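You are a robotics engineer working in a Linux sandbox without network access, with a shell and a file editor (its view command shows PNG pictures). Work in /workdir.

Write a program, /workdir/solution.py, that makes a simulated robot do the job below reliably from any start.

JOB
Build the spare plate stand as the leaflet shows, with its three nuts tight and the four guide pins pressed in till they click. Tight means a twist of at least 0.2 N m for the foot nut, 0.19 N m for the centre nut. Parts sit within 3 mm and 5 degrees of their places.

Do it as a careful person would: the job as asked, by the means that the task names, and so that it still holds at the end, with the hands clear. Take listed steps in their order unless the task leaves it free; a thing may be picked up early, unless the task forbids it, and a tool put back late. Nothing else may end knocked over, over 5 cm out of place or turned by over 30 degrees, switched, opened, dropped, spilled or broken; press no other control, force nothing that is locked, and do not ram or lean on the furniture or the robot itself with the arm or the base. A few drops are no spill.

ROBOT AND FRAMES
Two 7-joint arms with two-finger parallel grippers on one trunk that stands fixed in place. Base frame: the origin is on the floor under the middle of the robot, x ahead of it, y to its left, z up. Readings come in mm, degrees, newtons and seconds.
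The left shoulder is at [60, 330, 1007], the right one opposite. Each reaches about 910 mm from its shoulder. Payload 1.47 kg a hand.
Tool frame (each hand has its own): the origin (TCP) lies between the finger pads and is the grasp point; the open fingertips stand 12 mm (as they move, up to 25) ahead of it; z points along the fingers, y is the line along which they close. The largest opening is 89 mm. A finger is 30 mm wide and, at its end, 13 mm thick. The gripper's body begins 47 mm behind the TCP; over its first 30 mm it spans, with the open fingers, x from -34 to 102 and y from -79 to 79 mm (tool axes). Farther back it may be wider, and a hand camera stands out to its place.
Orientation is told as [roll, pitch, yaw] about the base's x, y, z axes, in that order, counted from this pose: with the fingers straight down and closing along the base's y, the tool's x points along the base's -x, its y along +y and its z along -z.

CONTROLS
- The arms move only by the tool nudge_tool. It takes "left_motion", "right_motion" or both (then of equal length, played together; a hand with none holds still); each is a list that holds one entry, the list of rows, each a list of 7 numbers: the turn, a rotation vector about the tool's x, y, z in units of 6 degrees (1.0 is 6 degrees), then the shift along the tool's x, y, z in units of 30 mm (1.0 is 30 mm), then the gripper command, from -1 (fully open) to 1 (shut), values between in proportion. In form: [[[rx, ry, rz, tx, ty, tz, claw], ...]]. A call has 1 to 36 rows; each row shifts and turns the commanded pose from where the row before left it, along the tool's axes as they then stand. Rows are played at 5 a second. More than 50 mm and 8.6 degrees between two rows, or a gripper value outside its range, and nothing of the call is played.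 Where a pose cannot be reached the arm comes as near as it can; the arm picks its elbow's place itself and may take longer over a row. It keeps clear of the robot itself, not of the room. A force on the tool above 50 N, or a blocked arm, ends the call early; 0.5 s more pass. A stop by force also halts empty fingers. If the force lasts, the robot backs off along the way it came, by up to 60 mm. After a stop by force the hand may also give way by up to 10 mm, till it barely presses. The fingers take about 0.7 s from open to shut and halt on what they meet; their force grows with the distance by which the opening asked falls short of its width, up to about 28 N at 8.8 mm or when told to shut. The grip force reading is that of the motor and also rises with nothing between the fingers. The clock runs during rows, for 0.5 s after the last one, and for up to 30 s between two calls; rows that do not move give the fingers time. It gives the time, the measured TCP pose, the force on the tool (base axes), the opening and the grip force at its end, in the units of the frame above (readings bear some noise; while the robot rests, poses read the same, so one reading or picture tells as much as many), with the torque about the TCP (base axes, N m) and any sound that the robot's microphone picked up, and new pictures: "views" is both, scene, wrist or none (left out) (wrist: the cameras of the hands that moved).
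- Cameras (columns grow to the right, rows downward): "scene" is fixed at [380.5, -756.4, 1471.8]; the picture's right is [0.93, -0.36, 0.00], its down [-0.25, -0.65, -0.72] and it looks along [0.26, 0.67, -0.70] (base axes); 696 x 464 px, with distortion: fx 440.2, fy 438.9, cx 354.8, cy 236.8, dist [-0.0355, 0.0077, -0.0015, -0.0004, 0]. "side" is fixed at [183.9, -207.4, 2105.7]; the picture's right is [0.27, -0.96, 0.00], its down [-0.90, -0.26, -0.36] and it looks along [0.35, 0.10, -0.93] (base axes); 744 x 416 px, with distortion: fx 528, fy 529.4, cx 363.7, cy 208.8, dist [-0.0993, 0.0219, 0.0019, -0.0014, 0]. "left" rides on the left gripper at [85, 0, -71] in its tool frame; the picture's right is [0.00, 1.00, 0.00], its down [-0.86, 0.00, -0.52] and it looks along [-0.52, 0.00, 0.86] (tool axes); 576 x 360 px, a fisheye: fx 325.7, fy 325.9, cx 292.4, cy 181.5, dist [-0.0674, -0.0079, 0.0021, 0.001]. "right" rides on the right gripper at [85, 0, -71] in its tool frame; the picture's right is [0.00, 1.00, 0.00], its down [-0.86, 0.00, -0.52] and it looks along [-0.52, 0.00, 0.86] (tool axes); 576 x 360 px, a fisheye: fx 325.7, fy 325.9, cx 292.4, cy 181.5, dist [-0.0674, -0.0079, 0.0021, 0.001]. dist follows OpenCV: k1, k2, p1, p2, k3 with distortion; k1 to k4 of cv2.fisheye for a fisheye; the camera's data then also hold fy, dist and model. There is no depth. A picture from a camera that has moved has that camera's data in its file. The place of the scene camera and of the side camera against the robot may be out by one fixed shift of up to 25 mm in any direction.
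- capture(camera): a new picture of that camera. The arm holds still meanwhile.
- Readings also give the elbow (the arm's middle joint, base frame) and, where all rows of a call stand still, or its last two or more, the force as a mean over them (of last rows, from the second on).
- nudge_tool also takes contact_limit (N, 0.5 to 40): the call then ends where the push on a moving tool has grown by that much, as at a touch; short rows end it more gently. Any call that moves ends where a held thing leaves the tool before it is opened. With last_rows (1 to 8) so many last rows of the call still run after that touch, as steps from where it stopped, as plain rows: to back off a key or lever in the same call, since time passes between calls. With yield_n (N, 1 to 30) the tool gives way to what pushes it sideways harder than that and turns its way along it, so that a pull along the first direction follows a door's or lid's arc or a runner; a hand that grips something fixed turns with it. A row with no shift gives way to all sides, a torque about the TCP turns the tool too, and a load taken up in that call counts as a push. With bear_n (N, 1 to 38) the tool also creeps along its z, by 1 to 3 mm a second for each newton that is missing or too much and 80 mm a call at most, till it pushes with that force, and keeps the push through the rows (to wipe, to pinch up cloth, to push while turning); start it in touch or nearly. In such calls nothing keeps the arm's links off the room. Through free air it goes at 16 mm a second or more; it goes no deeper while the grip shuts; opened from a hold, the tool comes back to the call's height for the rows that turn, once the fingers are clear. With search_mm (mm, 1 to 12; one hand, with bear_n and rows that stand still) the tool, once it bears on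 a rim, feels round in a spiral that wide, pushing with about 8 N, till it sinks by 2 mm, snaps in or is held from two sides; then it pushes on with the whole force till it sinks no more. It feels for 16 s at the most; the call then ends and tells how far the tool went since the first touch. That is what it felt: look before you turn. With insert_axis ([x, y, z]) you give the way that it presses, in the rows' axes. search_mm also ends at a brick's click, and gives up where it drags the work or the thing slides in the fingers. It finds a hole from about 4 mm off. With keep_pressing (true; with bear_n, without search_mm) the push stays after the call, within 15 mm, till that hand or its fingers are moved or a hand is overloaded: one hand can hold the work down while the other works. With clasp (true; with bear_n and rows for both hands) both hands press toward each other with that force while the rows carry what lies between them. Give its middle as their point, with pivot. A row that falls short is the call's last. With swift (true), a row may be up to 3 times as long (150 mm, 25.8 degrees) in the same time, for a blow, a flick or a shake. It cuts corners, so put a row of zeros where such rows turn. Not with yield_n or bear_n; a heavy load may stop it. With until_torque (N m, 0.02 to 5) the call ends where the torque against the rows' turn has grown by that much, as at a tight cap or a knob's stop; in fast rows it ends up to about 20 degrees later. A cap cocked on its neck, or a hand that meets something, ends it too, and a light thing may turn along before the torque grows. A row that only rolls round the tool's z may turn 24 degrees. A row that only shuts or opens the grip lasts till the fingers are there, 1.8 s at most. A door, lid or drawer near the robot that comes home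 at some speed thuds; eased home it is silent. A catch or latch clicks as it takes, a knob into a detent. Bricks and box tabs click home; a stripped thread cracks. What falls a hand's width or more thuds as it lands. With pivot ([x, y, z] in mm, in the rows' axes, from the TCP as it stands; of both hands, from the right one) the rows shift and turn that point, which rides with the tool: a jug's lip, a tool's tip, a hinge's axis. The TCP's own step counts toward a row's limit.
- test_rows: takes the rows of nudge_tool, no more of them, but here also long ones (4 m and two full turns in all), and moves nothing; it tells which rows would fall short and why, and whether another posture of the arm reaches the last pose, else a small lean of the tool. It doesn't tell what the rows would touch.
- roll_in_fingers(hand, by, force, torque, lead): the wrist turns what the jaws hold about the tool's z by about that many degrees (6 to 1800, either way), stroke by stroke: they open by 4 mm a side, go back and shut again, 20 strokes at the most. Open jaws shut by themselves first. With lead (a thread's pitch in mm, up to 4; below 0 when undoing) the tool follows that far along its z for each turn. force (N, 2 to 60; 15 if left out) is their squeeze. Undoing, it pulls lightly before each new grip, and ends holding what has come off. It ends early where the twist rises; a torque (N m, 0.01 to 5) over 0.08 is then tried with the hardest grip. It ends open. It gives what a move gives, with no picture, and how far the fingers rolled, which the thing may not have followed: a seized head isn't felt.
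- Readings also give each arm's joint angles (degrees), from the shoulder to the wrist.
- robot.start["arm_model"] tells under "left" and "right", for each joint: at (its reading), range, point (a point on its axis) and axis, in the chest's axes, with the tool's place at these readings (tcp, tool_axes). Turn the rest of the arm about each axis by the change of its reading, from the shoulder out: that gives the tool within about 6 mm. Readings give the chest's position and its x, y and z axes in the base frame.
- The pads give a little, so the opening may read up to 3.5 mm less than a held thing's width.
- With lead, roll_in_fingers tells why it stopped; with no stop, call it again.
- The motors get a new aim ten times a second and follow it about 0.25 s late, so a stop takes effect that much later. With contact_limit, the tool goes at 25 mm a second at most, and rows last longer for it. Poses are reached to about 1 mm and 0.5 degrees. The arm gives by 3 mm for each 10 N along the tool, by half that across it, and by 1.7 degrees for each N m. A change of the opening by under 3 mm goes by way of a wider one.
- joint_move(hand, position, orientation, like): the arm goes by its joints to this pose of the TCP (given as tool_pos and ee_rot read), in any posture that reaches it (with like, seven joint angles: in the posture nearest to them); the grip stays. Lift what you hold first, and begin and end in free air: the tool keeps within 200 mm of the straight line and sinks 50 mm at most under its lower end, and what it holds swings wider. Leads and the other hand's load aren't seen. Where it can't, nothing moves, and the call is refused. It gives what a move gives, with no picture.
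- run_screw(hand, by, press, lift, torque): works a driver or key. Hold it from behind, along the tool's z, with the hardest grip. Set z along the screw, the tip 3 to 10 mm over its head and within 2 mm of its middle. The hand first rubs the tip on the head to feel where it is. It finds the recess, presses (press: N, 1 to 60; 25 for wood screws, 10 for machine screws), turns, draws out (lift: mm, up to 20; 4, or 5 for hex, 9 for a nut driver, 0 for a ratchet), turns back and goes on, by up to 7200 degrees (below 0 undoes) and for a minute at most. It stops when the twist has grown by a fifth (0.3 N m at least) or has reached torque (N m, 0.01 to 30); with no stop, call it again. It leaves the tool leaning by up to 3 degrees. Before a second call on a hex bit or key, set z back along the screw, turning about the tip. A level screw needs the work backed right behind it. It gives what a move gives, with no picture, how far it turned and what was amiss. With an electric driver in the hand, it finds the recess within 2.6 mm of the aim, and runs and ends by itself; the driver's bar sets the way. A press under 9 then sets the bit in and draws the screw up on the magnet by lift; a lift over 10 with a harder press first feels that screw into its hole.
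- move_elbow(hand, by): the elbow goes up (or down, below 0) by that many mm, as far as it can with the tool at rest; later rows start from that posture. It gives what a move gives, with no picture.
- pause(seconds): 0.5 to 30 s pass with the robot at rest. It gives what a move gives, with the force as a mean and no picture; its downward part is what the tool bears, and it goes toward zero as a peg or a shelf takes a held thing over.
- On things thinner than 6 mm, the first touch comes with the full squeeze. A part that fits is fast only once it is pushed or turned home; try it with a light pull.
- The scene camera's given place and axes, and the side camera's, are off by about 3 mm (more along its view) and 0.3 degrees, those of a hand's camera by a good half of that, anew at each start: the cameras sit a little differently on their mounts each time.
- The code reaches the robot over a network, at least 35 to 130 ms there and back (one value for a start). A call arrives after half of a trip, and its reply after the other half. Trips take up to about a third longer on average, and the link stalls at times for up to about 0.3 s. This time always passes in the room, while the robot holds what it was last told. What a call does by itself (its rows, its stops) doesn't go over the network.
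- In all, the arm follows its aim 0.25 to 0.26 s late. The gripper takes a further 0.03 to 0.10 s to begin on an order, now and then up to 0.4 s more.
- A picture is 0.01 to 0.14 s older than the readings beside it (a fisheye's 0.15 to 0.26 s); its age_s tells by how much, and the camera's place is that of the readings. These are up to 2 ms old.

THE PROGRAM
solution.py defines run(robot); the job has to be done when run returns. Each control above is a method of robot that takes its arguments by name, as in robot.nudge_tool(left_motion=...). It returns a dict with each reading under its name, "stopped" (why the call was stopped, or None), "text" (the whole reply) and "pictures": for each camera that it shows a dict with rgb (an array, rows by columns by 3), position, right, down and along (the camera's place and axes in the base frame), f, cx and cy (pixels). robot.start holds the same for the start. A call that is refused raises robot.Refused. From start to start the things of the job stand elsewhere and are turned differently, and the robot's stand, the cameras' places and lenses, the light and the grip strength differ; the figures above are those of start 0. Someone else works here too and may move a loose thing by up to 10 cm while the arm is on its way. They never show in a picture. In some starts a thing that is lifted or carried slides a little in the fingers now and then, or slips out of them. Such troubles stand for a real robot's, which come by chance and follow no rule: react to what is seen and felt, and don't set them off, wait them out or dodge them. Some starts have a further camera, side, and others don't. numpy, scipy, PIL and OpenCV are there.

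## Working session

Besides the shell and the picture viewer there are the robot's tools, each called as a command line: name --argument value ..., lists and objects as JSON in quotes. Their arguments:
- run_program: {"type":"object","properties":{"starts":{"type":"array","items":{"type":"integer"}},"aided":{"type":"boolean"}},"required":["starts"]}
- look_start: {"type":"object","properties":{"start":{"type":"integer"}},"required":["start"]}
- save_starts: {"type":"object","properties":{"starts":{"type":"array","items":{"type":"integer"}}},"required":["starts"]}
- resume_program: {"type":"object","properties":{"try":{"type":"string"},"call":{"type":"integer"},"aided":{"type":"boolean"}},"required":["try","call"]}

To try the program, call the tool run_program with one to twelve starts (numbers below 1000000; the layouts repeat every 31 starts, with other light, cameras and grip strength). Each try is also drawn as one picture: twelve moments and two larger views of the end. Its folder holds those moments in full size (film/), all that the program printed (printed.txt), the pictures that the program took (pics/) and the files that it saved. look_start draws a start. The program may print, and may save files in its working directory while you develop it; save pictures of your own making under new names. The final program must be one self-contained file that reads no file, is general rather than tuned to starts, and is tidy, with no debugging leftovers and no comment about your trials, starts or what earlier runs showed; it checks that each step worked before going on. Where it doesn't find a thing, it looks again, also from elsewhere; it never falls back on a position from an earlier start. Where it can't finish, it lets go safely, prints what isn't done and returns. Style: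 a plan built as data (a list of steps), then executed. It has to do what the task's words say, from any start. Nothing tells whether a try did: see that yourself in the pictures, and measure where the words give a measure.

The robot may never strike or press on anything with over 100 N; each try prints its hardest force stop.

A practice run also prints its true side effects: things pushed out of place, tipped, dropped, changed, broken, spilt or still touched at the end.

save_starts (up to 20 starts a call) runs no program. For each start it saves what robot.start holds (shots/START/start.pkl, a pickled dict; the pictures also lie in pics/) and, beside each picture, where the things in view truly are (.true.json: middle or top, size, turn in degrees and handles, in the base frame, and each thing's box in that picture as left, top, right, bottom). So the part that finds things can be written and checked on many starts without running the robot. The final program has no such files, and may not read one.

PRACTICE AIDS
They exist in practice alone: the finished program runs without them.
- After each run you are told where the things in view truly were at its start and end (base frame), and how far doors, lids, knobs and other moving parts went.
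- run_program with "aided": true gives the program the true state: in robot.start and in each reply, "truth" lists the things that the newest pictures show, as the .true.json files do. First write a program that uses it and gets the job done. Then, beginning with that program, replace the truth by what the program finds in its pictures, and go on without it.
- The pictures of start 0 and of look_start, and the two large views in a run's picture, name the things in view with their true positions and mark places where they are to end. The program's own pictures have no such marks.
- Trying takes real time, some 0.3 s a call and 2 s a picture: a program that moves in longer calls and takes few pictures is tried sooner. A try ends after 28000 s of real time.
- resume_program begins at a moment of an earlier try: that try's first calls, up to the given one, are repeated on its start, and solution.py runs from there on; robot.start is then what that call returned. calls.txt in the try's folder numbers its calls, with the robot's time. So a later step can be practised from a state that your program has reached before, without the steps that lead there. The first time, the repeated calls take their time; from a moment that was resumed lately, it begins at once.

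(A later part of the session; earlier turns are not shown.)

```bash
cd /workdir; cat dev/src/c_vision.py dev/src/d_arm.py
```

```text
# ---------------------------------------------------------------- pictures

# Log colour against the table's: red over green, blue over green, brightness.
PALETTE = (("table", 0.0, 0.0, -0.1), ("table", 0.02, 0.0, -0.7), ("metal", 0.23, 0.06, 0.1), ("dark", 0.2, 0.13, -0.65),
           ("blue", -0.2, 0.5, -0.3), ("red", 1.2, -0.1, -0.9), ("orange", 0.62, -0.8, 0.0), ("wood", 0.47, -0.25, 0.0))
UNKNOWN = len(PALETTE)
# How many pixels from its expected place an edge is looked for, round by round.
CLOSE, WIDE = (6, 4, 3, 2, 2), (12, 8, 5, 3, 2, 2)


def has_colour(labels, colours):
    return np.array([entry[0] in colours for entry in PALETTE] + [False])[labels]


class View:
    """One picture of a hand camera, with the solids of the hand that may stand in its way."""

    def __init__(self, picture, fingers, mount, offset=0.0):
        axes = np.array([picture["right"], picture["down"], picture["along"]], float).T
        self.given = frame(np.add(picture["position"], offset))
        self.given[:3, :3] = Rotation.from_matrix(axes).as_matrix()
        self.focal, self.middle = np.array([picture["f"], picture["fy"]]), np.array([picture["cx"], picture["cy"]])
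        self.lens = np.append(np.array(picture["dist"])[::-1], 1)
        self.fingers, self.mount = fingers, mount
        self.image = np.sqrt(np.asarray(picture["rgb"], np.float32) + 4)
        self.size = np.array(self.image.shape[1::-1])
        self.labels = self.classify(picture["rgb"])
        self.labels[~self.holds(np.indices(self.size).T, 0)] = UNKNOWN
        self.labels[self.covered_by(fingers)] = UNKNOWN

    @property
    def pose(self):
        return self.given @ self.mount

    @staticmethod
    def classify(rgb):
        """The nearest palette entry for each pixel. The table, being the greenest surface, gives the camera's colour cast."""
        red, green, blue = cv2.split(np.log(cv2.GaussianBlur(np.asarray(rgb, np.float32), (0, 0), 0.7) + 4))
        colour = np.stack([red - green, blue - green, green], -1)
        samples = colour[(green > 3.8) & (np.abs(red - blue) < 0.6)][::7]
        greenness = -samples[:, :2].sum(axis=1)
        table = np.median(samples[greenness >= np.percentile(greenness, 90)], axis=0)
        for _ in range(2):
            table = np.median(samples[norm(samples[:, :2] - table[:2], axis=1) < 0.12], axis=0)
        return np.argmin([norm((colour - table - entry[1:]) * (1, 1, 0.25), axis=-1) for entry in PALETTE], axis=0).astype(np.uint8)

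    def project(self, points):
        pose = self.pose
        seen = (points - pose[:3, 3]) @ pose[:3, :3]
        radius = np.hypot(seen[..., 0], seen[..., 1]) + 1e-9
        angle = np.minimum(np.arctan2(radius, seen[..., 2]), 1.4)
        return seen[..., :2] * (angle * np.polyval(self.lens, angle ** 2) / radius)[..., None] * self.focal + self.middle

    def holds(self, pixels, border=4):
        return ((pixels > border) & (pixels < self.size - 1 - border)).all(axis=-1) & (norm(pixels - self.middle, axis=-1) < 310)

    def covered_by(self, solids, margin=2):
        covered = np.zeros_like(self.labels)
        for solid in solids:
            cv2.fillConvexPoly(covered, cv2.convexHull(np.round(self.project(solid.rims(15)[:, 0])).astype(np.int32)), 1)
        return cv2.dilate(covered, np.ones((2 * margin + 1,) * 2, np.uint8)) > 0

    def overlap(self, kind, pose, region):
        """How well a thing at a pose covers the pixels of its colours within a region of the picture, from 0 to 1."""
        covered = self.covered_by(kind.solids.at(pose), 0) & (self.labels != UNKNOWN)
        coloured = has_colour(self.labels, kind.colours) & (region | covered)
        return (covered & coloured).sum() / max((covered | coloured).sum(), 1)

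    def shows(self, points, solids):
        """For each point, whether it is in the picture and hidden by neither the fingers nor the solids."""
        return self.holds(self.project(points)) & ~(solids + self.fingers).hides(self.pose[:3, 3], points)

    def has_colour(self, points, colours):
        columns, rows = np.round(self.project(points)).astype(int).T
        return has_colour(self.labels[rows, columns], colours)

    def sample(self, pixels):
        return cv2.remap(self.image, pixels.astype(np.float32), None, cv2.INTER_CUBIC, borderMode=cv2.BORDER_REPLICATE)

    def find_edges(self, pixels, normals, reach):
        """For each pixel, the offset along its normal to the nearest clear edge, and that edge's contrast."""
        offsets = np.arange(-reach - 1.5, reach + 1.6, 0.5)
        line = pixels[:, None] + offsets[:, None] * normals[:, None]
        sideways = normals[:, None, ::-1] * (1, -1)
        profile = sum(self.sample(line + side * sideways) for side in (-1, 0, 1)) / 3
        slope = norm(profile[:, 4:] - profile[:, :-4], axis=2)
        before, here, after = slope[:, :-2], slope[:, 1:-1], slope[:, 2:]
        peaks = np.where((here >= before) & (here > after), here, 0)
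        best = np.argmax(np.minimum(peaks, 2.5) * np.exp(-(offsets[3:-3] / reach) ** 2), axis=1)
        before, here, after, contrast = (a[np.arange(len(best)), best] for a in (before, here, after, peaks))
        return offsets[3:-3][best] + np.clip(0.25 * (after - before) / (2 * here - before - after + 1e-6), -0.5, 0.5), contrast


def outline(kind, pose, view, others):
    """The points of a thing's edges that a view shows, and their directions, in the thing's frame."""
    eye = apply(inv(pose), view.pose[:3, 3])
    places, one, two = kind.edges.transpose(1, 0, 2)
    rows = [(places, np.cross(one, two), one + two)]
    for solid in kind.solids:
        seen_from, (radius, _, half) = solid.local([eye])[0, 0], solid.halves[0]
        distance = norm(seen_from[:2])
        if solid.rounds[0] and distance > 2 * radius:
            for side in (1, -1):
                facing = solid.poses[0] @ frame(yaw=heading(seen_from) + side * math.degrees(math.acos(radius / distance)))
                line = apply(facing, [(radius, 0, along) for along in np.arange(1 - half, half, 2)])
                rows.append((line, *(np.tile(facing[:3, axis], (len(line), 1)) for axis in (2, 0))))
    places, directions, outward = (np.concatenate(column) for column in zip(*rows))
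    keep = view.shows(apply(pose, places + (0.3 + kind.bevel) * outward), kind.solids.at(pose) + others)
    keep &= kind.faint.distance(places) > 0
    return places[keep], directions[keep]


def align(kind, views, others, place, freedom, reaches):
    """Finds the amounts for which the thing's edges, set out by place(amounts), meet those in the views.

    Returns the amounts and the share of the expected edge points that the views confirm. A rail's ends count like its sides.
    """
    freedom = np.array(freedom, float)
    amounts, support = np.zeros(len(freedom)), 0.0
    for reach in reaches:
        pose, sightings = place(amounts), []
        for view in views:
            points, directions = outline(kind, pose, view, others)
            if len(points):
                pixels = view.project(apply(pose, points))
                normals = (view.project(apply(pose, points + directions)) - pixels)[:, ::-1] * (1, -1)
                normals /= norm(normals, axis=1, keepdims=True) + 1e-9
                offsets, contrast = view.find_edges(pixels, normals, reach)
                sightings.append((view, points, normals, (pixels * normals).sum(axis=1) + offsets, contrast, directions))
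        if sum(len(s[1]) for s in sightings) < 12:
            return amounts, 0.0
        contrast, directions = (np.concatenate([s[column] for s in sightings]) for column in (4, 5))
        ends = (np.abs(directions[:, 0]) < 0.5) & (kind in FLAT_RAILS)
        emphasis = np.where(ends, np.clip((~ends).sum() / max(ends.sum(), 1), 1, 10), 1)

        def errors(trial):
            pose = place(trial)
            return np.concatenate([(view.project(apply(pose, points)) * normals).sum(axis=1) - edge
                                   for view, points, normals, edge, *_ in sightings])

        error = errors(amounts)
        slopes = np.array([(errors(amounts + step) - error) * 100 for step in np.diag(freedom) / 100]).T
        change = np.zeros(len(freedom))
        for _ in range(6):
            weight = emphasis * np.clip(contrast - 0.2, 0, 1) / (1 + ((error + slopes @ change) / (0.3 * reach)) ** 2)
            change = -np.linalg.solve(slopes.T @ (weight[:, None] * slopes) + 4 * np.eye(len(freedom)),
                                      slopes.T @ (weight * error) + 4 * amounts / (freedom + 1e-9))
        amounts = amounts + change * freedom
        support = np.average((np.abs(error + slopes @ change) < 1.2) & (contrast > 0.35), weights=emphasis)
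    return amounts, support


def refine(kind, pose, views, others, freedom, reaches, pivot=None):
    """Fits a thing's pose to the views. Freedom is how far it may shift and turn in the pivot's frame.

    A rail that fits badly is also tried where, along its length, it best covers the blue.
    """
    pivot = frame(pose[:3, 3], heading(pose[:3, 0])) if pivot is None else pivot

    def fit(start):
        def place(amounts):
            return pivot @ twist(amounts) @ inv(pivot) @ start

        amounts, support = align(kind, views, others, place, freedom, reaches)
        return place(amounts), support

    pose, support = fit(pose)
    if kind in FLAT_RAILS and 0.25 < support < 0.75:
        regions = [view.covered_by(kind.solids.grown((16, 0, 0)).at(pose)) for view in views]
        other = fit(max((pose @ frame((shift, 0, 0)) for shift in sorted(range(-16, 17), key=abs)),
                        key=lambda trial: sum(view.overlap(kind, trial, region) for view, region in zip(views, regions))))
        if other[1] > support + 0.1:
            return other
    return pose, support


def calibrate(pose, views, others):
    """Finds how a camera really sits on its hand from its views of the base. Returns that and the base's pose."""
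    def place(amounts):
        for view in views:
            view.mount = twist(amounts[3:])
        return pose @ frame((amounts[0], amounts[1], 0), amounts[2])

    amounts, support = align(BASE, views, others, place, (10, 10, 3, 2, 2, 2, 0.2, 0.2, 0.2), CLOSE)
    return twist(amounts[3:]), place(amounts), support


class Chart:
    """What the views show over a region of the table, on level planes, with known things left out."""
    CELL = 2.0

    def __init__(self, views, xs, ys):
        self.views, self.labels = views, [view.labels.copy() for view in views]
        xs, ys = (low + self.CELL * np.arange(4 * int((high - low) / self.CELL / 4)) for low, high in (xs, ys))
        self.grid = np.stack(np.meshgrid(xs, ys, [0.0]), -1)[:, :, 0]
        self.pixels = {}

    def leave_out(self, thing):
        for view, labels in zip(self.views, self.labels):
            labels[view.covered_by(thing.solids) & has_colour(labels, ("table", *thing.kind.colours))] = UNKNOWN

    def level(self, height):
        """The label that each view gives to each cell of a plane."""
        if height not in self.pixels:
            sparse = cv2.resize(self.grid, None, fx=0.25, fy=0.25) + (0, 0, TABLE + height)
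            self.pixels[height] = [cv2.resize(view.project(sparse).astype(np.float32), None, fx=4, fy=4) for view in self.views]
        return np.array([cv2.remap(labels, pixels, None, cv2.INTER_NEAREST, borderValue=UNKNOWN)
                         for labels, pixels in zip(self.labels, self.pixels[height])])

    def share(self, height, colours):
        """For each cell, the share of the views with one of the colours there, and whether any view shows it."""
        labels = self.level(height)
        known = (labels != UNKNOWN).sum(axis=0)
        wanted = has_colour(labels, colours).sum(axis=0)
        return (wanted / np.maximum(known, 1)).astype(np.float32), known > 0

    def candidates(self, kind, lift, count=3):
        """How well and at which poses a thing, lifted that far off the table, best matches the colours."""
        half = int(kind.radius / self.CELL) + 7
        cells = np.stack(np.meshgrid(*2 * [np.arange(-half, half + 1) * self.CELL], [0.0]), -1).reshape(-1, 3)
        tops = np.zeros(len(cells))
        for height in np.arange(2, kind.height + 1, 2):
            tops[kind.solids.distance(cells + (0, 0, height - 1)) < 0] = height
        filled = (kind.holes.distance(cells + np.outer(tops - 1, (0, 0, 1))) > 0).reshape(2 * half + 1, -1)
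        tops, layers = tops.reshape(filled.shape), []
        for height in np.unique(tops[tops > 0]):
            face, above = np.uint8(tops == height), np.uint8(tops >= height)
            if face.sum() > 0.12 * (tops > 0).sum():
                own, known = self.share(lift + height, kind.colours)
                table = np.minimum(2 * self.share(lift + height, ("table",))[0], 1)
                ring = cv2.dilate(face, np.ones((9, 9))) > cv2.dilate(above, np.ones((3, 3)))
                layers += [(face * filled, np.where(known, own, 0.45), 1.0), (ring, np.where(known, table, 0.5), 0.7)]
        best, best_yaw = np.zeros(self.grid.shape[:2], np.float32), np.zeros(self.grid.shape[:2])
        for yaw in [0.0] if kind.is_round else np.arange(0, 360 / kind.turns, min(12, 200 / half)):
            turn, score = cv2.getRotationMatrix2D((half, half), -float(yaw), 1), 0
            for mask, values, weight in layers:
                mask = cv2.warpAffine(mask.astype(np.float32), turn, mask.shape)
                score = score + weight * cv2.filter2D(values, -1, mask / mask.sum(), borderType=cv2.BORDER_CONSTANT)
            score = score / sum(layer[2] for layer in layers)
            best_yaw[score > best], best = yaw, np.maximum(best, score)
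        for _ in range(count):
            cell = np.unravel_index(best.argmax(), best.shape)
            pose = frame(self.grid[cell] + (0, 0, TABLE + lift), best_yaw[cell])
            for flip in (0, 180) if kind.turns == 1 else (0,):
                yield best[cell] - 0.05 * bool(flip), turned(pose, apply(pose, cells[tops.ravel() > 0].mean(axis=0)), flip)
            best[norm(self.grid - self.grid[cell], axis=-1) < max(0.6 * half * self.CELL, 14)] = 0


# ---------------------------------------------------------------- the arms

FINGERS_DOWN = np.diag([-1.0, 1.0, -1.0, 1.0])
OPEN, EMPTY = 89.0, 3.0
CAMERA, CAMERA_AXIS = np.array([85.0, 0.0, -71.0]), np.array([-0.515, 0.0, 0.857])
PALM = (block((-32, 32), (-53, 53), (-47, -150)) + block((-9, 9), (-86, 86), (-45, -90)) + block((-58, -32), (-18, 18), (-78, -117))
        + block((70, 110), (-16, 16), (-62, -99)) + block((32, 80), (-10, 10), (-85, -135)) + rod(84, (-150, -290))).grown(3)
UPPER_ARM, FOREARM, ELBOW_BENDS, WRIST_BACK, WRIST_OFFSET, LINK_RADIUS = 297.7, 351.2, (10.16, 12.75), 247.0, 76.0, 55.0
FULL_STRETCH = 640.0
GIVE = np.array([0.2, 0.2, 0.3])


def tool(place, yaw=0.0, pitch=0.0, roll=0.0):
    return frame(place, yaw, pitch, roll) @ FINGERS_DOWN


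def tool_angles(pose):
    """Yaw, pitch and roll of a tool pose."""
    return Rotation.from_matrix((pose @ FINGERS_DOWN)[:3, :3]).as_euler("ZYX", degrees=True)


def fingertip(opening):
    """How far the fingertips stand ahead of the TCP."""
    return float(np.interp(opening, (0, 13, 26, 45, 67, 89), (24.3, 25.3, 25.0, 23.5, 19.5, 12.5)))


def fingers(opening):
    tip, inner = fingertip(opening), opening / 2
    return union(block((-half, half), (side * inner, side * (inner + thick)), zs) for side in (1, -1)
                 for half, thick, zs in ((15, 13, (tip, tip - 34)), (15, 21, (tip - 34, tip - 46)), (13, 32, (tip - 46, -50))))


def camera_pose(target, distance, yaw=180.0, pitch=31.0):
    """The tool pose at which its camera looks at a target from a distance; straight down unless told otherwise."""
    return tool(target, yaw, pitch) @ frame(-CAMERA - distance * CAMERA_AXIS)


def side_of(hand):
    return 1 if hand == "left" else -1


def shoulder(hand):
    return np.array([60.0, 330.0 * side_of(hand), 1007.0])


def outward(hand, place):
    """The tool's yaw at which the last joint is in the middle of its range."""
    return 180 + heading(place - shoulder(hand))


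class Posture:
    """How an arm stands, elbow up, for each of a list of tool poses."""

    def __init__(self, hand, poses):
        poses = np.reshape(poses, (-1, 4, 4))
        across, along = poses[:, :3, 0], poses[:, :3, 2]
        hub = poses[:, :3, 3] - WRIST_BACK * along - shoulder(hand)
        forearm = np.column_stack([hub[:, :2], -0.5 * norm(hub[:, :2], axis=1)])

        def dot(a, b):
            return (a * b).sum(axis=1)

        def square_to_tool(vector):
            return vector - dot(vector, along)[:, None] * along

        def pointing(rise):
            return np.column_stack([np.cos(rise) * np.cos(bearing), np.cos(rise) * np.sin(bearing), np.sin(rise)])

        ahead = square_to_tool(hub * (1, 1, 0))
        ahead /= norm(ahead, axis=1, keepdims=True)
        for _ in range(8):
            offset = square_to_tool(forearm)
            offset += np.maximum(0.3 - dot(offset, ahead), 0)[:, None] * ahead
            offset /= norm(offset, axis=1, keepdims=True)
            wrist = hub - WRIST_OFFSET * offset
            self.stretch = norm(wrist, axis=1)
            span = np.clip(self.stretch, 60, UPPER_ARM + FOREARM - 0.01)
            bearing, rise = np.arctan2(wrist[:, 1], wrist[:, 0]), np.arcsin(wrist[:, 2] / self.stretch)
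            upper = np.arccos((UPPER_ARM ** 2 + span ** 2 - FOREARM ** 2) / (2 * UPPER_ARM * span))
            lower = np.arccos((FOREARM ** 2 + span ** 2 - UPPER_ARM ** 2) / (2 * FOREARM * span))
            forearm = pointing(rise - lower - math.radians(ELBOW_BENDS[1]))
        level, hinge, sign = np.cross((0, 0, 1), pointing(0 * rise)), np.cross(offset, along), -side_of(hand)
        self.joints = np.degrees(np.column_stack([
            sign * bearing, np.pi / 2 - rise - upper, 0 * rise, upper + lower,
            sign * np.arctan2(dot(np.cross(level, hinge), forearm), dot(level, hinge)), np.arctan2(dot(forearm, offset), dot(forearm, along)),
            sign * np.arctan2(dot(np.cross(offset, across), along), dot(offset, across))]))
        self.joints += (0, -ELBOW_BENDS[0], 0, sum(ELBOW_BENDS), 0, 0, 0)
        self.links = shoulder(hand) + wrist[:, None] - np.array([0, 60, 120])[:, None] * forearm[:, None]

    @property
    def strain(self):
        """How near the arm is to its limits: 0 at ease, infinite beyond them."""
        _, _, _, elbow, roll, bend, spin = self.joints.T
        used = np.array([(self.stretch - 600) / (FULL_STRETCH - 600), (elbow - 145) / 20, (np.abs(roll) - 60) / 50,
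                         (35 - bend) / 55, (bend - 125) / 25, (np.abs(spin) - 100) / 50]).clip(0)
        return np.where(used.max(axis=0) > 1, np.inf, (used ** 2).sum(axis=0) + np.abs(spin) / 400)


def within_reach(hand, poses):
    """The poses, each drawn toward the shoulder as far as the arm needs."""
    poses = np.array(poses)
    for _ in range(4):
        inward = (shoulder(hand) - poses[:, :3, 3]) * (1, 1, 0)
        excess = np.maximum(Posture(hand, poses).stretch - FULL_STRETCH + 0.5, 0)
        poses[:, :3, 3] += inward * (1.05 * excess / norm(inward, axis=1))[:, None]
    return list(poses)


def line(hand, start, end, step=40.0, turn=7.5):
    """Poses along the straight way from one pose to another, never winding the wrist through its limit."""
    first, last = tool_angles(start), tool_angles(end)
    for angles, pose in ((first, start), (last, end)):
        middle = outward(hand, pose[:3, 3])
        angles[0] = middle + wrap(angles[0] - middle)
    way = end[:3, 3] - start[:3, 3]
    count = max(1, math.ceil(max(norm(way) / step, norm(last - first) / turn)))
    return [tool(start[:3, 3] + way * t, *(first + (last - first) * t)) for t in np.arange(1, count + 1) / count]


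class Arm:
    def __init__(self, robot, hand):
        self.robot, self.hand, self.reply = robot, hand, robot.start
        self.opening, self.mount, self.offset = OPEN, np.eye(4), np.zeros(3)
        self.clicks = 0

    def call(self, control, **arguments):
        try:
            self.reply = getattr(self.robot, control)(**arguments)
        except self.robot.Refused as refusal:
            raise Trouble(f"a move of the {self.hand} arm was refused: {refusal}") from None
        self.clicks += any(sound in self.reply["text"].partition("heard:")[2] for sound in ("snap", "click"))

    def read(self, name):
        return np.array(self.reply[f"{self.hand}_{name}"], float)

    @property
    def pose(self):
        return tool(self.read("tool_pos") + self.offset, *self.read("ee_rot")[::-1])

    @property
    def width(self):
        return float(self.read("gripper_width"))

    @property
    def force(self):
        return self.read("ft_force")

    @property
    def swivel(self):
        """How far the upper arm has turned about itself, away from the posture with the elbow on top."""
        return abs(self.read("joint angles")[2])

    def torque_about(self, point):
        """The torque on the tool about the vertical through a point, in N m."""
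        return self.read("torque")[2] + np.cross(self.pose[:3, 3] - point, self.force)[2] / 1000

    def play(self, poses, openings=None, start=None, **options):
        """Moves through the poses, from the measured one unless told another start. Returns why it was stopped, if it was."""
        openings = openings or [self.opening] * len(poses)
        rows, last = [], self.pose if start is None else start
        lead = line(self.hand, last, poses[0], 45, 8.2)[:-1]
        for pose, opening in zip(lead + list(poses), openings[:1] * len(lead) + openings):
            change, last = inv(last) @ pose, pose
            turn = Rotation.from_matrix(change[:3, :3]).as_rotvec(degrees=True)
            rows.append(np.round([*turn / 6, *change[:3, 3] / 30, np.clip(1 - 2 * opening / OPEN, -1, 1)], 6).tolist())
        for first in range(0, len(rows), 36):
            self.call("nudge_tool", **{f"{self.hand}_motion": [rows[first:first + 36]]}, **options)
            if self.reply["stopped"]:
                break
        self.opening = openings[-1]
        if "left the tool" in (self.reply["stopped"] or ""):
            raise Trouble(f"the part slipped out of the {self.hand} hand")
        if "out of reach" in self.reply["text"] and not self.reply["stopped"] and norm((last - self.pose)[:3, 3]) > 15:
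            raise Trouble(f"the {self.hand} arm falls short of where it should go")
        return self.reply["stopped"]

    def follow(self, poses, openings=None, start=None):
        stopped = self.play(poses, openings, start)
        if stopped:
            raise Trouble(f"the {self.hand} arm was {stopped}")

    def go(self, pose, step=20.0):
        self.follow(line(self.hand, self.pose, pose, step))

    def feel(self, pose, limit, step=15.0):
        """Goes straight toward a pose until the tool meets that much resistance. Returns whether it did."""
        return bool(self.play(line(self.hand, self.pose, pose, step), contact_limit=limit))

    def bear(self, force):
        """Pushes straight down with that force for a moment, giving way sideways."""
        self.play([self.pose] * 8, bear_n=force, yield_n=1, insert_axis=(-self.pose[2, :3]).round(4).tolist())

    def ease(self):
        """Gives way to what pushes on the tool, so that nothing is left under strain."""
        if norm(self.force) > 2.5:
            self.play([shifted(self.pose, self.force * GIVE)])

    def settle(self, pose, tolerance, point=(0, 0, 0)):
        """Goes to a pose nearby, and again while a point that rides with the tool reads too far off."""
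        for _ in range(3):
            if norm((apply(pose, point) - apply(self.pose, point)) * (1, 1, 0.6)) > tolerance or turn_between(pose, self.pose) > 1:
                self.go(pose)

    def grip(self, opening):
        self.play([self.pose], [opening])

    def wait(self, seconds=0.5):
        self.call("pause", seconds=seconds)

    def raise_elbow(self):
        if 30 < self.swivel < 90:
            self.call("move_elbow", hand=self.hand, by=150)

    def swing(self, pose):
        """Goes to a pose through free air by the joints, ending with the elbow up."""
        self.call("joint_move", hand=self.hand, position=pose[:3, 3].tolist(), orientation=tool_angles(pose)[::-1].tolist(),
                  like=Posture(self.hand, pose).joints[0].tolist())

    def look(self):
        self.wait()
        picture = self.robot.capture(camera=self.hand)["pictures"][self.hand]
        return View(picture, fingers(self.width).grown(1.5).at(self.pose), self.mount, self.offset)
```

```bash
cd /workdir; cat dev/src/e_bench.py
```

```text
# ---------------------------------------------------------------- what is where

PROPPED = 8


def variations(kind, is_propped):
    """Changes of a candidate's pose that are worth a fit of their own: along a one-ended part, and leaning against an edge."""
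    changes, middle = [frame((shift, 0, 0)) for shift in ((0, 7, -7) if kind.turns == 1 else (0,))], frame((0, 0, kind.height / 2))
    if is_propped and kind.height < 20 and kind is not CARRIER:
        leans = [(yaw, 30) for yaw in range(0, 360, 45)] if kind.is_round else [(0, 16), (180, 16), (90, 30), (270, 30)]
        changes += [middle @ frame(yaw=yaw, pitch=lean) @ frame(yaw=-yaw) @ inv(middle) for yaw, lean in leans]
    return changes


@dataclass(eq=False)
class Bench:
    """The model of the table and of all things on it."""
    things: list = field(default_factory=list)
    last_seen: dict = field(default_factory=dict)
    mistakes: list = field(default_factory=list)
    room: Solids = block((200, 1500), (-1500, 1500), (TABLE - 100, TABLE))
    xs: tuple = (200.0, 1150.0)
    ys: tuple = (-850.0, 850.0)

    def all(self, kind, loose=None):
        return [thing for thing in self.things if thing.kind.upright is kind and loose in (None, thing.loose)]

    @property
    def pieces(self):
        """The base and what has been built on it."""
        return [thing for thing in self.things if thing.kind in (BASE, *PARTS) and not thing.loose]

    def missing(self, kinds):
        return [kind for kind in kinds if len(self.all(kind)) < kind.count]

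    def forget(self, thing):
        self.things.remove(thing)
        self.last_seen[thing.kind.upright] = np.append(thing.place[:2], TABLE)

    def disprove(self, thing):
        """Forgets a thing that is not as it seemed, and trusts the same finding less from now on."""
        self.forget(thing)
        self.mistakes.append(thing)

    def solids(self, *but):
        return union(thing.solids for thing in self.things if thing not in but)

    def obstacles(self, *but):
        """The room and all things but those named, the loose ones with a margin round them."""
        return self.room + union(thing.solids.grown(2.0 * (thing.loose and thing.kind is not REST))
                                 for thing in self.things if thing not in but)

    def pits(self):
        """The places above which a part that slipped would be lost: round the table's edge, and the column's open top."""
        (near, _), (right, left), heights = self.xs, self.ys, (0, 2000)
        found = (block((0, near + 40), (-1500, 1500), heights) + block((0, 1500), (-1500, right + 40), heights)
                 + block((0, 1500), (left - 40, 1500), heights))
        return found if self.all(SLIDE, loose=False) else found + union(
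            slab(110, 80, heights).at(column.pose) for column in self.all(COLUMN, loose=False))

    def top_near(self, place):
        """The height of the highest thing within 50 mm of the vertical through a place."""
        points = union(thing.solids for thing in self.things if norm((thing.place - place)[:2]) < thing.kind.radius + 50).skin(8)
        return points[norm(points[:, :2] - place[:2], axis=1) < 50, 2].max(initial=TABLE)

    def measure_room(self, views):
        """Finds the table's edges, the wall behind it and the leaflet's sloping board."""
        chart = Chart(views, self.xs, self.ys)
        table = cv2.morphologyEx(np.uint8(chart.share(0, ("table",))[0] > 0.3), cv2.MORPH_OPEN, np.ones((3, 3)))
        _, regions, stats, _ = cv2.connectedComponentsWithStats(table)
        cells = chart.grid[regions == 1 + stats[1:, cv2.CC_STAT_AREA].argmax()]
        self.xs, self.ys = (tuple(np.percentile(cells[:, axis], (0.2, 99.8))) for axis in (0, 1))
        self.room += block((self.xs[1], self.xs[1] + 200), (-1500, 1500), (0, 2000))
        self.discover(views, [LEAFLET], threshold=1.1)
        for leaflet in self.all(LEAFLET):
            facing = leaflet.pose @ frame(yaw=0 if leaflet.pose[0, 1] > 0 else 180)
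            self.things.append(Thing(LEAFLET_BOARD, facing, loose=False))

    def discover(self, views, kinds, around=None, threshold=1.42, enough=1.7):
        """Looks in the views for the missing things of these kinds, all over the table or near a point. Returns those found."""
        xs, ys = (self.xs[0] - 30, self.xs[1] + 30), (self.ys[0] - 30, self.ys[1] + 30)
        if around is not None:
            xs, ys = ((min(max(low, at - 240), high - 240), max(min(high, at + 240), low + 240)) for (low, high), at in zip((xs, ys), around))
        chart, known = Chart(views, xs, ys), len(self.things)
        for thing in self.things:
            chart.leave_out(thing)
        for kind in kinds:
            while self.missing([kind]) and (thing := self.best_match(chart, kind, threshold, enough)):
                self.things.append(thing)
                chart.leave_out(thing)
        return self.things[known:]

    def ways_to_lie(self, part, views):
        """The kinds and heights as which a part may turn up, each with the doubt that is due to it. One view can tell only the usual."""
        usual = PROPPED if part is CARRIER else 0
        yield part, usual, 0
        if part in PARTS and len(views) > 1:
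            for lift in (0, PROPPED, 18, 175) if self.all(SLIDE, loose=False) else (0, PROPPED, 18):
                for kind in (part, *FALLEN):
                    if kind.upright is part and (kind, lift) != (part, usual):
                        yield kind, lift, 0.1 if lift else 0.02

    def best_match(self, chart, part, threshold, enough):
        """The thing of this kind that best explains colours and edges, or None if no score passes the threshold."""
        best = None
        for kind, lift, doubt in self.ways_to_lie(part, chart.views):
            for match, pose in chart.candidates(kind, lift):
                for change in variations(kind, lift == PROPPED) if match > 0.75 else [frame()]:
                    if match > 0.6 and match + 1 - doubt > threshold and not (best and threshold > enough):
                        thing = Thing(kind, pose @ change, loose=part not in (BASE, LEAFLET))
                        thing.pose, support = self.fit(thing, chart.views, 8)
                        repeats = sum(mistake.kind is kind and norm(mistake.place - thing.place) < 6 for mistake in self.mistakes)
                        score = match + support - doubt - 0.1 * min(repeats, 2)
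                        if score > threshold and self.could_lie(thing):
                            best, threshold = thing, score
            if best and threshold > enough - doubt:
                break
        return best

    def could_lie(self, thing):
        """Whether a thing could lie like this, neither inside anything nor in mid-air."""
        solids, skin = self.solids(), apply(thing.pose, thing.kind.skin)
        is_borne = not thing.is_propped or thing.kind is CARRIER or solids.distance(skin).min() < 5
        return is_borne and skin[:, 2].min() > TABLE - 4 and np.mean(solids.distance(apply(thing.pose, thing.kind.core)) < 0) < 0.15

    def move_stand(self, thing, pose):
        """Takes a new sighting of one piece of the stand for a move of all of it."""
        change = frame(pose[:3, 3] * (1, 1, 0), heading(pose[:3, 0])) @ inv(frame(thing.place * (1, 1, 0), heading(thing.pose[:3, 0])))
        for piece in self.pieces:
            piece.pose = change @ piece.pose
        thing.pose = pose

    def track_stand(self, views):
        """Follows the stand, as a whole, if it has been pushed a little. Returns False if the views should show it and don't."""
        pieces, pose = self.pieces, self.all(BASE)[0].pose
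        stand = Thing(Kind("stand", (), *(union(getattr(piece.kind, part).at(inv(pose) @ piece.pose) for piece in pieces)
                                          for part in ("solids", "holes", "faint")), bevel=BASE.bevel), pose)
        others = self.solids(*pieces)
        if sum(len(outline(stand.kind, pose, view, others)[0]) for view in views) < 30:
            DEV["stand"] = "hidden",
            return True
        found, support = refine(stand.kind, pose, views, others, (2, 2, 0.2, 0.05, 0.05, 1), CLOSE)
        for shift in itertools.product((0, 8, -8), (0, 8, -8), (0,)) if support < 0.55 else ():
            trial = refine(stand.kind, pose @ frame(shift), views, others, (6, 6, 0.2, 0.05, 0.05, 4), WIDE)
            if trial[1] > max(support + 0.05, 0.65):
                found, support = trial
        DEV["stand"] = support, six(inv(pose) @ found)
        if support > 0.45:
            self.move_stand(stand, found)
        return support > 0.45

    def find_stand(self, views):
        """Finds the stand again by its base after it has been moved. Returns whether it could."""
        base, blank = self.all(BASE)[0], Bench()
        for found in blank.discover(views, [BASE], base.place, threshold=1.1):
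            self.move_stand(base, min(found.pose, found.pose @ frame(yaw=180), key=lambda pose: turn_between(pose, base.pose)))
        return self.track_stand(views)

    def fit(self, thing, views, slack):
        """The pose of a thing on the table that best meets the views, and how well they confirm it."""
        lean = slack / 2 * thing.is_propped
        freedom = (slack, slack, lean, lean, lean, 0 if thing.kind.is_round else slack)
        distance = min(norm(view.pose[:3, 3] - thing.place) for view in views)
        first = np.clip(slack * 325 / distance, 6, 14)
        return refine(thing.kind, thing.pose, views, self.solids(thing), freedom, (first, first * 0.6, 3, 2, 2))

    def share(self, thing, view, colours):
        """The share of a thing's upper faces at which a view shows one of the colours; nan if it shows too little of them."""
        points = apply(thing.pose, thing.kind.skin)
        solids = thing.solids
        points = points[(solids.distance(points + (0, 0, 1)) > 0.7) & (solids.distance(points - (0, 0, 1)) <= 0.01)]
        seen = view.shows(points + (0, 0, 0.5), self.solids(thing) + solids)
        return view.has_colour(points[seen], colours).mean() if seen.sum() >= max(4, 0.3 * len(points)) else np.nan

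    def shows_holes(self, rail, view):
        """Whether a rail that was taken for upright shows the holes of its underside on top."""
        for end in (1, -1):
            points = apply(rail.pose, [(end * x, y, RAIL.height + 0.5) for x, y in ((54, 0), (46, 0), (48, 5), (48, -5))])
            if view.shows(points, self.solids()).all():
                hole, *around = view.sample(view.project(points)[None])[0].sum(axis=1)
                if hole < 0.8 * min(around):
                    return True
        return False

    def shows_wrong_face(self, nut, view):
        """Whether a nut shows another face than expected. Only its top has a brass ring round the hole."""
        pose, circle = nut.pose @ nut.kind.posture, np.array([frame(yaw=yaw)[:3, 0] for yaw in range(0, 360, 15)])
        eye = apply(inv(pose), view.pose[:3, 3])
        top_shows = eye[2] > 0
        middle = np.array([0, 0, nut.kind.upright.height + 0.2 if top_shows else -0.2])
        points = apply(pose, middle + np.array([4.5 * circle, 8 * circle]))
        if abs(eye[2]) < 0.45 * norm(eye) or not view.shows(points[0], self.solids(nut)).all():
            return False
        colours = 2 * np.log(view.sample(view.project(points)))
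        ring, face = np.median(colours[..., ::2] - colours[..., 1:2], axis=1)
        return (norm(ring - face) > 0.08) != top_shows

    def shows_wrong_end(self, pin, view):
        """Whether a lying pin shows more red at its metal peg than at its nose. A hidden end counts as half red."""
        pose, reds = pin.pose @ pin.kind.posture, []
        for heights in ((1, 4), (PIN.height - 5, PIN.height - 2)):
            points = apply(pose, rod(3, heights).skin(1))
            toward_eye = view.pose[:3, 3] - points
            seen = view.shows(points + 9 * toward_eye / norm(toward_eye, axis=1, keepdims=True), self.solids())
            reds.append(view.has_colour(points, PIN.colours).mean() if seen.all() else 0.5)
        return reds[0] > reds[1] + 0.25

    def turn_over(self, thing, view):
        """Turns a part over in the model if the view shows that it lies the other way. Returns whether it did."""
        test = self.shows_wrong_face if thing.kind.upright in NUTS else {RAIL: self.shows_holes, LYING_PIN: self.shows_wrong_end}.get(thing.kind)
        if not (test and test(thing, view)):
            return False
        if thing.kind in OTHER_WAY_UP:
            thing.kind = OTHER_WAY_UP[thing.kind]
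        else:
            thing.pose = thing.pose @ frame(yaw=180)
        return True

    def review(self, view):
        """Forgets the loose things that the view shows to have left their places, and looks for them nearby."""
        gone = [thing for thing in self.things
                if thing.loose and norm(thing.place - view.pose[:3, 3]) < 520 and self.share(thing, view, ("table",)) > 0.55]
        for thing in gone:
            self.forget(thing)
        for thing in gone:
            self.discover([view], [thing.kind.upright], thing.place, threshold=1.7)
        return gone
```

```bash
cd /workdir; cat dev/src/f_planner.py
```

```text
# ---------------------------------------------------------------- planning

HOVER = 60.0
SWING = rod(220, (0, 50), pair(178))
LEANS = (0, *(sign * lean for lean in (10, 18, 25, 32, 39, 46, 55, 65) for sign in (1, -1)))


@dataclass(eq=False)
class Grip:
    """A way to hold a part: the tool's pose in the part's frame, and the fingers' gap while holding and when open."""
    pose: np.ndarray
    width: float
    opening: float
    cost: float


def grips(width, floors, offsets=(0,), yaw=0, slack=(12, 6), cost=0.0):
    """Grips across one pair of faces, leaning about the line of closing, with the fingers' lowest corner at a floor."""
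    found = []
    for (rank, floor), offset, pitch, gap in itertools.product(enumerate(floors), offsets, LEANS, slack):
        lean, side = abs(pitch), 1 if pitch < 0 else -1
        pose = tool((0, 0, 0), 0, pitch)
        corner = np.array([offset - side * 15 * (1 - lean / 45), 0, floor])
        pose[:3, 3] = corner - pose[:3, :3] @ (15 * side, 0, fingertip(width))
        found.append(Grip(frame(yaw=yaw) @ pose, width, min(width + gap, OPEN),
                          cost + (lean / (25 if pitch > 0 else 19)) ** 2 + abs(offset) / 40 + 0.6 * rank + 0.5 * (gap < 10)))
    return found


def both_ways(width, floors, offsets, yaw=0, **options):
    """Grips with the camera on either side."""
    return grips(width, floors, offsets, yaw, **options) + grips(width, floors, np.negative(offsets), yaw + 180, **options)


ALONG_RAIL = (0, -30, 30, -42, 42)
GRIPS = {
    COLUMN: grips(42, (85, 100)) + grips(80, (104,), yaw=90, slack=(9,), cost=3),
    SLIDE: grips(43, (57,), (0, -15, 15)) + grips(81, (57,), yaw=90, slack=(8,), cost=4),
    CARRIER: grips(48, (2.0, 4.0), (0, -20, 20)),
    RAIL: grips(18, (2.5, 6), ALONG_RAIL),
    FOOT_NUT: grips(28, (2.5,)) + grips(28, (2.5, 6), (-7, 7), cost=3),
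    CENTRE_NUT: grips(26, (3.0,)) + grips(26, (3.0, 5), (-7, 7), cost=3),
    PIN: grips(14, (13, 19), (0, -8, 8)),
    FLAT_COLUMN: both_ways(80, (8, 16), (5, 25), slack=(9,)),
    FLAT_SLIDE: both_ways(80, (8, 16), (16,), slack=(9,)) + both_ways(72, (8,), (-24,), slack=(12,), cost=3),
    SLIDE_ON_EDGE: both_ways(43, (30, 45), (16,)),
    FOOT_NUT_ON_EDGE: both_ways(28, (2.5,), (0, -11, 11)) + both_ways(16, (6, 16), (0, -10, 10), yaw=90, cost=1),
    CENTRE_NUT_ON_EDGE: both_ways(26, (2.5,), (0, -11, 11)) + both_ways(12.5, (6, 16), (0, -10, 10), yaw=90, cost=1),
    FOOT_NUT_UPSIDE_DOWN: grips(28, (2.5,), (0, -7, 7)),
    CENTRE_NUT_UPSIDE_DOWN: grips(26, (2.5,), (0, -7, 7)),
    LYING_PIN: (both_ways(14, (2.0,), (0, 5)) + both_ways(14, (2.0,), (-18, -10, 10, 18), slack=(6,), cost=3)
                + both_ways(39, (2.0,), (0, -11, 11), yaw=90, cost=4)),
    RAIL_ON_END: both_ways(18, (65, 85), (15.5,)) + both_ways(18, (95,), (0,)),
    RAIL_ON_SIDE: grips(16, (2.5, 6), ALONG_RAIL),
    RAIL_UPSIDE_DOWN: grips(18, (2.5, 6), ALONG_RAIL),
}


def skew_grips(width, floors, offsets, skews, yaws=(0,)):
    """Grips set askew, whose closing turns a part that the hand cannot get square to."""
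    found = []
    for skew, side, offset, yaw in itertools.product(skews, (1, -1), offsets, yaws):
        span = (width + 30 * math.sin(math.radians(skew))) / math.cos(math.radians(skew))
        found += [replace(grip, pose=frame((offset, 0, 0)) @ grip.pose, cost=grip.cost + abs(offset) / 20)
                  for grip in grips(span, floors, yaw=yaw + side * skew, slack=(24, 10))]
    return found


SKEW_GRIPS = {SLIDE: skew_grips(43, (48, 57), (0,), (22, 32)),
              LYING_PIN: skew_grips(14, (2,), (0, -10, 10), (15, 30, 45), (0, 180)),
              **dict.fromkeys(FLAT_RAILS, skew_grips(18, (3,), (0, -30, 30), (30, 45)))}


@dataclass(eq=False)
class Move:
    """One carrying of a part: which hand, how it holds the part, and the part's pose at the end."""
    thing: Thing
    hand: str
    grip: Grip
    held: np.ndarray
    goal: np.ndarray
    cost: float
    purpose: str = "fit"


def symmetries(kind):
    return np.array([frame(yaw=yaw) for yaw in range(0, 360, 360 // kind.turns)])


def room_around(hand, poses, riding, solids, rise=0.0):
    """For each tool pose and each solid, the room left by the palm, the forearm and what else rides with the tool."""
    links = Posture(hand, poses).links
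    forearm = solids.distances(links.reshape(-1, 3)).T.reshape(*links.shape[:2], -1).min(axis=1) - LINK_RADIUS
    return np.minimum((PALM + riding).gaps(poses, solids, rise), forearm)


def crowding(hand, poses, grip, solids, rise, own=Solids()):
    """How tight it is to come down to each pose, close, open and rise again: 0 with room to spare, infinite if impossible."""
    room = np.concatenate([room_around(hand, poses, fingers(grip.opening) + fingers(grip.width + 1), solids, rise),
                           room_around(hand, poses, fingers(grip.opening), own.grown(-0.5), rise)], axis=1)
    return np.where(room.min(axis=1) < 0.6, np.inf, 3 * ((1 - room / 5).clip(0) ** 2).sum(axis=1))


class Options:
    """The costs of holding a part with one hand at each of a set of poses, worked out only as far as needed."""

    def __init__(self, hand, choices, poses, solids, rise, own=Solids()):
        self.hand, self.choices, self.poses, self.rise, self.own = hand, choices, poses, rise, own
        self.solids = solids.near(poses[0, :3, 3], 480)
        self.tools = poses[None] @ np.array([grip.pose for grip in choices])[:, None]
        self.strain = np.maximum(*(Posture(hand, raised(self.tools, by)).strain for by in (0, rise))).reshape(len(choices), -1)

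    def best(self, index, limit):
        """The cheapest pose for a grip and its cost, which is infinite if there is none under the limit."""
        costs = np.where(self.strain[index] < limit, self.strain[index], np.inf)
        possible = np.isfinite(costs)
        if possible.any():
            costs[possible] += crowding(self.hand, self.tools[index, possible], self.choices[index], self.solids, self.rise, self.own)
        return self.poses[costs.argmin()], costs.min()


def plan_carry(bench, thing, goals, rise, limit=30.0, choices=None):
    """The best way to carry a thing to one of the goals in one go, or None."""
    choices, turns, others, best = choices or GRIPS[thing.kind], symmetries(thing.kind), bench.obstacles(thing), None
    for hand in HANDS:
        picks = Options(hand, choices, thing.pose @ turns, others, HOVER, thing.solids)
        puts = Options(hand, choices, np.concatenate([goal @ turns for goal in goals]), others, rise)
        bounds = np.array([grip.cost for grip in choices]) + picks.strain.min(axis=1) + puts.strain.min(axis=1)
        for index in np.argsort(bounds):
            grip = choices[index]
            if bounds[index] + 2 >= limit:
                break
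            end, put_cost = puts.best(index, limit - grip.cost - picks.strain[index].min())
            start, pick_cost = picks.best(index, limit - grip.cost - put_cost)
            if grip.cost + pick_cost + put_cost < limit:
                limit, turn = grip.cost + pick_cost + put_cost, inv(thing.pose) @ start
                best = Move(thing, hand, grip, turn @ grip.pose, end @ inv(turn), limit)
    return best


def free_poses(bench, thing, kind, count=14):
    """Groups of poses on bare table for the thing as that kind, those with most room and nearest to both arms first."""
    others = bench.solids(thing)
    if kind.height > 50:
        others += SWING.at(bench.all(BASE)[0].pose)
    edge = 30 + kind.radius / 2
    xs, ys = (np.arange(low + edge, high - edge, 20) for low, high in (bench.xs, bench.ys))
    spots = np.stack(np.meshgrid(xs, ys, [TABLE]), -1).reshape(-1, 3)
    room = np.minimum(others.distance(spots + (0, 0, 6)) - kind.radius, spots[:, 0] - xs[0])
    costs = np.max([norm(spots - shoulder(hand), axis=1) for hand in HANDS], axis=0) - 4 * room.clip(max=40)
    for _ in range(count):
        spot = spots[costs.argmin()]
        costs[norm(spots - spot, axis=1) < 50] = np.inf
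        poses = np.array([frame(spot, yaw) for yaw in range(0, 360 // kind.turns, 30)])
        poses = poses[kind.solids.gaps(poses, others).min(axis=1) > 12]
        if len(poses):
            yield list(poses)


def can_lift(bench, thing, limit=50.0, choices=None):
    return plan_carry(bench, thing, [thing.pose], HOVER, limit, choices)


def plan_staging(bench, thing, works, limit=30.0):
    """The best way to set a thing down elsewhere on the table so that works() then holds, or None."""
    start, best = thing.pose, None
    for poses in free_poses(bench, thing, thing.kind) if can_lift(bench, thing) else ():
        while poses and (move := plan_carry(bench, thing, poses, HOVER, best.cost - 2 if best else limit)):
            thing.pose = move.goal
            best = replace(move, purpose="stage") if works() else best
            thing.pose = start
            poses = [pose for pose in poses if min(turn_between(pose @ turn, move.goal) for turn in symmetries(thing.kind)) > 1]
    return best


def tipping(kind):
    """The frame of the kind that a fallen part becomes, in its present frame."""
    return kind.posture @ inv(kind.becomes.posture)


def tipped(kind, pose):
    """The pose of a fallen part that is set down as the kind it becomes at that pose. A nut is let go just above the table."""
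    return raised(pose, 6 if kind.upright in NUTS else 0) @ inv(tipping(kind))


@functools.cache
def tipping_grips(kind):
    """The grips with which the hand clears the table both before and after a quarter turn."""
    table, ends = slab(2000, 2000, (-100, 0)), (frame()[None], tipped(kind, frame()) @ symmetries(kind))
    return [grip for grip in GRIPS[kind]
            if all((PALM + fingers(grip.width + 1)).gaps(poses @ grip.pose, table).max() > 0.6 for poses in ends)]


def plan_tipping(bench, thing, limit):
    """The best way to give a fallen part a quarter turn and set it down where it is easy to go on from, or None."""
    kind, choices, best = thing.kind, tipping_grips(thing.kind), None
    after, rest = kind.becomes, replace(bench, things=[other for other in bench.things if other is not thing])

    def plan(poses):
        goals = [tipped(kind, pose @ turn) for pose in poses for turn in symmetries(after)]
        return goals and plan_carry(bench, thing, goals, HOVER, best.cost - 2 if best else limit, choices)

    for poses in free_poses(bench, thing, after) if can_lift(bench, thing, limit, choices) else ():
        if plan(poses):
            best = plan([pose for pose in poses if can_lift(rest, Thing(after, pose), 0.6 * limit, after.becomes and tipping_grips(after))]) or best
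    return best and replace(best, purpose="tip")


def plan_clearing(bench, places, works, *but):
    """A way to move aside one loose part near one of the places so that works() then holds, or None."""
    def distance(thing):
        return thing.solids.distance(places).min()

    for thing in sorted(bench.things, key=distance):
        if thing.loose and thing.kind in GRIPS and thing not in but and distance(thing) < 250:
            bench.things.remove(thing)
            helps = works()
            bench.things.append(thing)
            move = helps and plan_staging(bench, thing, works)
            if move:
                return move
    return None


def plan_twist(bench, thing):
    """A skew grip that turns a thing where it lies, or None."""
    choices, best = SKEW_GRIPS.get(thing.kind), None
    swept = rod(2 * thing.kind.radius, (1, 10)).gaps(thing.pose[None], bench.solids(thing))
    for hand in HANDS if choices and (swept.min() > 0 or thing.kind is LYING_PIN) else ():
        picks = Options(hand, choices, thing.pose @ symmetries(thing.kind), bench.obstacles(thing), HOVER, thing.solids)
        for index, grip in enumerate(choices):
            start, cost = picks.best(index, 10)
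            if cost + grip.cost < (best.cost if best else np.inf):
                best = Move(thing, hand, grip, inv(thing.pose) @ start @ grip.pose, thing.pose, cost + grip.cost, "twist")
    return best


def plan_righting(bench, thing):
    """The next move toward standing a fallen part up, or None."""
    if not can_lift(bench, thing):
        return plan_clearing(bench, [thing.place], lambda: can_lift(bench, thing), thing)
    return (plan_tipping(bench, thing, 16) or plan_staging(bench, thing, lambda: plan_tipping(bench, thing, 14))
            or plan_tipping(bench, thing, 40))


def plan_fetching(bench, thing):
    """A move that brings a thing nearer if the hands could not get at it past the finished stand, or None."""
    stand = Thing(FINISHED_STAND, bench.all(BASE)[0].pose, loose=False)
    later = replace(bench, things=[stand] + [other for other in bench.things if not other.loose])
    if can_lift(later, thing, 12):
        return None
    return plan_staging(bench, thing, lambda: can_lift(later, thing, 4)) or plan_twist(bench, thing)


def plan_move(bench, things, goal, rise):
    """The next move that brings one of the things to the goal or nearer to it, or None."""
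    moves = itertools.chain([plan_fitting(bench, [thing for thing in things if not thing.kind.becomes], goal, rise)],
                            (plan_righting(bench, thing) for thing in things if thing.kind.becomes),
                            (plan_twist(bench, thing) for thing in things))
    return next(filter(None, moves), None)


def plan_fitting(bench, things, goal, rise):
    """The best way to carry one of the things to the goal, or a move that makes this easier, or None."""
    best = None
    for thing in sorted(things, key=lambda thing: norm(thing.place - goal[:3, 3])):
        best = plan_carry(bench, thing, [goal], rise, best.cost - 1 if best else 30) or best
    is_tall = any(thing.kind.height > 50 for thing in things)
    if best and best.cost < (5 if is_tall else 9):
        return best
    for thing in things:
        limit = best.cost - 3 if best else 30

        def works():
            return plan_carry(bench, thing, [goal], rise, limit)

        move = plan_staging(bench, thing, works, limit + 5 * is_tall) or plan_clearing(bench, [thing.place, goal[:3, 3]], works, thing)
        if move:
            return move
    return best


@dataclass(eq=False)
class Strokes:
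    """How a nut is turned: the hand, the grip, the yaws between which it swings and the yaw at which it comes and goes."""
    hand: str
    grip: Grip
    first: float
    last: float
    entry: float


def plan_strokes(bench, kind, seated, *but):
    """The best strokes with which to turn a nut down to its seat, or None."""
    best, best_score = None, -np.inf
    solids = bench.obstacles(*but).near(seated[:3, 3], 400)
    for hand, grip in itertools.product(HANDS, GRIPS[kind]):
        if grip.cost >= 3 or grip.opening < grip.width + 10:
            continue
        yaws = outward(hand, seated[:3, 3]) + np.arange(140, -141, -10)
        poses = np.array([frame(seated[:3, 3], yaw) @ grip.pose for yaw in yaws])
        costs, entries = (Posture(hand, raised(poses, rise)).strain + crowding(hand, poses, grip, solids, rise) for rise in (10, HOVER))
        for first, steps in itertools.product(range(len(yaws)), range(4, 13)):
            run = slice(first, first + steps + 1)
            score = 4 * math.log(steps) - costs[run].max() - entries[run].min() / 2 - grip.cost / 2
            if first + steps < len(yaws) and score > best_score:
                best, best_score = Strokes(hand, grip, *yaws[run][[0, -1, entries[run].argmin()]]), score
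    return best


def legs(pose, top):
    """Ways from a pose up to a height: straight, slanting along the tool, or with a step aside first."""
    rise = top - pose[2, 3]
    yield [pose, raised(pose, rise)]
    yield [pose, shifted(pose, (*(-min(rise, 120) * pose[:2, 2]), rise))]
    for distance, angle in itertools.product((40, 90), range(0, 360, 45)):
        aside = shifted(pose, distance * frame(yaw=angle)[:3, 0])
        yield [pose, aside, raised(aside, rise)]


def route(hand, start, end, riding, solids, pits=None):
    """A path that keeps the hand and what it holds well clear of everything: up, across and down, low and plain if it can be.

    With a load, pits are the places not to carry it over, and a low way round is better than a high way across.
    """
    ends = np.array([start, end])
    end_room = room_around(hand, ends, riding, solids)
    if end_room[1].min() < -2:
        raise Trouble("there is no room for the hand")

    def best_of(ways, enough):
        best = -np.inf, None, None
        for stops in ways:
            path = [pose for a, b in zip(stops, stops[1:]) if not np.allclose(a, b) for pose in line(hand, a, b, 36)]
            path = np.array(within_reach(hand, path or stops[-1:]))
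            room, away = room_around(hand, path, riding, solids), norm(path[:, :3, 3] - ends[:, None, :3, 3], axis=2)
            needed, wanted = (np.minimum(cap, (end_room[:, None].clip(max=near) - 1 + gain * away[..., None]).min(axis=0))
                              for cap, near, gain in ((6, 3, 0.02), (28, 8, 0.25)))
            score = (room - wanted).min() + 50 * min((room - needed).min(), 0)
            if pits:
                score -= 3 * (pits.distance(path[away.min(axis=0) > 30, :3, 3]) < 0).sum()
            if score > best[0] + 2:
                best = score, stops, list(path)
            if best[0] >= enough:
                break
        return best

    def ways_round():
        (x, y, _), turning = end[:3, 3], line(hand, start, end, turn=1)
        spots = sorted(itertools.product(x + np.arange(-120, 241, 60), y + np.arange(-240, 241, 60)),
                       key=lambda spot: norm(ends[:, :2, 3] - spot, axis=1).sum())
        for top, spot, pose in itertools.product((low, low + 40), spots[:36], (end, turning[len(turning) // 2])):
            yield [start, raised(start, top - start[2, 3]), shifted(pose, (*spot, top) - pose[:3, 3]), raised(end, top - end[2, 3]), end]

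    def crossings(enough):
        for pull, top in itertools.product((0, 120), np.arange(low, max(low, 1120) + 1, 30)):
            up, down = (best_of(legs(pose, top), enough)[1] for pose in (start, end))
            yield up + [shifted(leg[-1], (-pull, 0, 0)) for leg in (up, down)] + down[::-1]

    low, score = max(start[2, 3], end[2, 3]), -np.inf
    if pits and low < TABLE + 130:
        score, _, path = best_of(itertools.chain(itertools.islice(crossings(-12), 2), ways_round()), -2)
    if score < -14:
        score, _, path = best_of(crossings(-12), -2)
    if score < -150:
        raise Trouble("there is no clear path")
    return path
```

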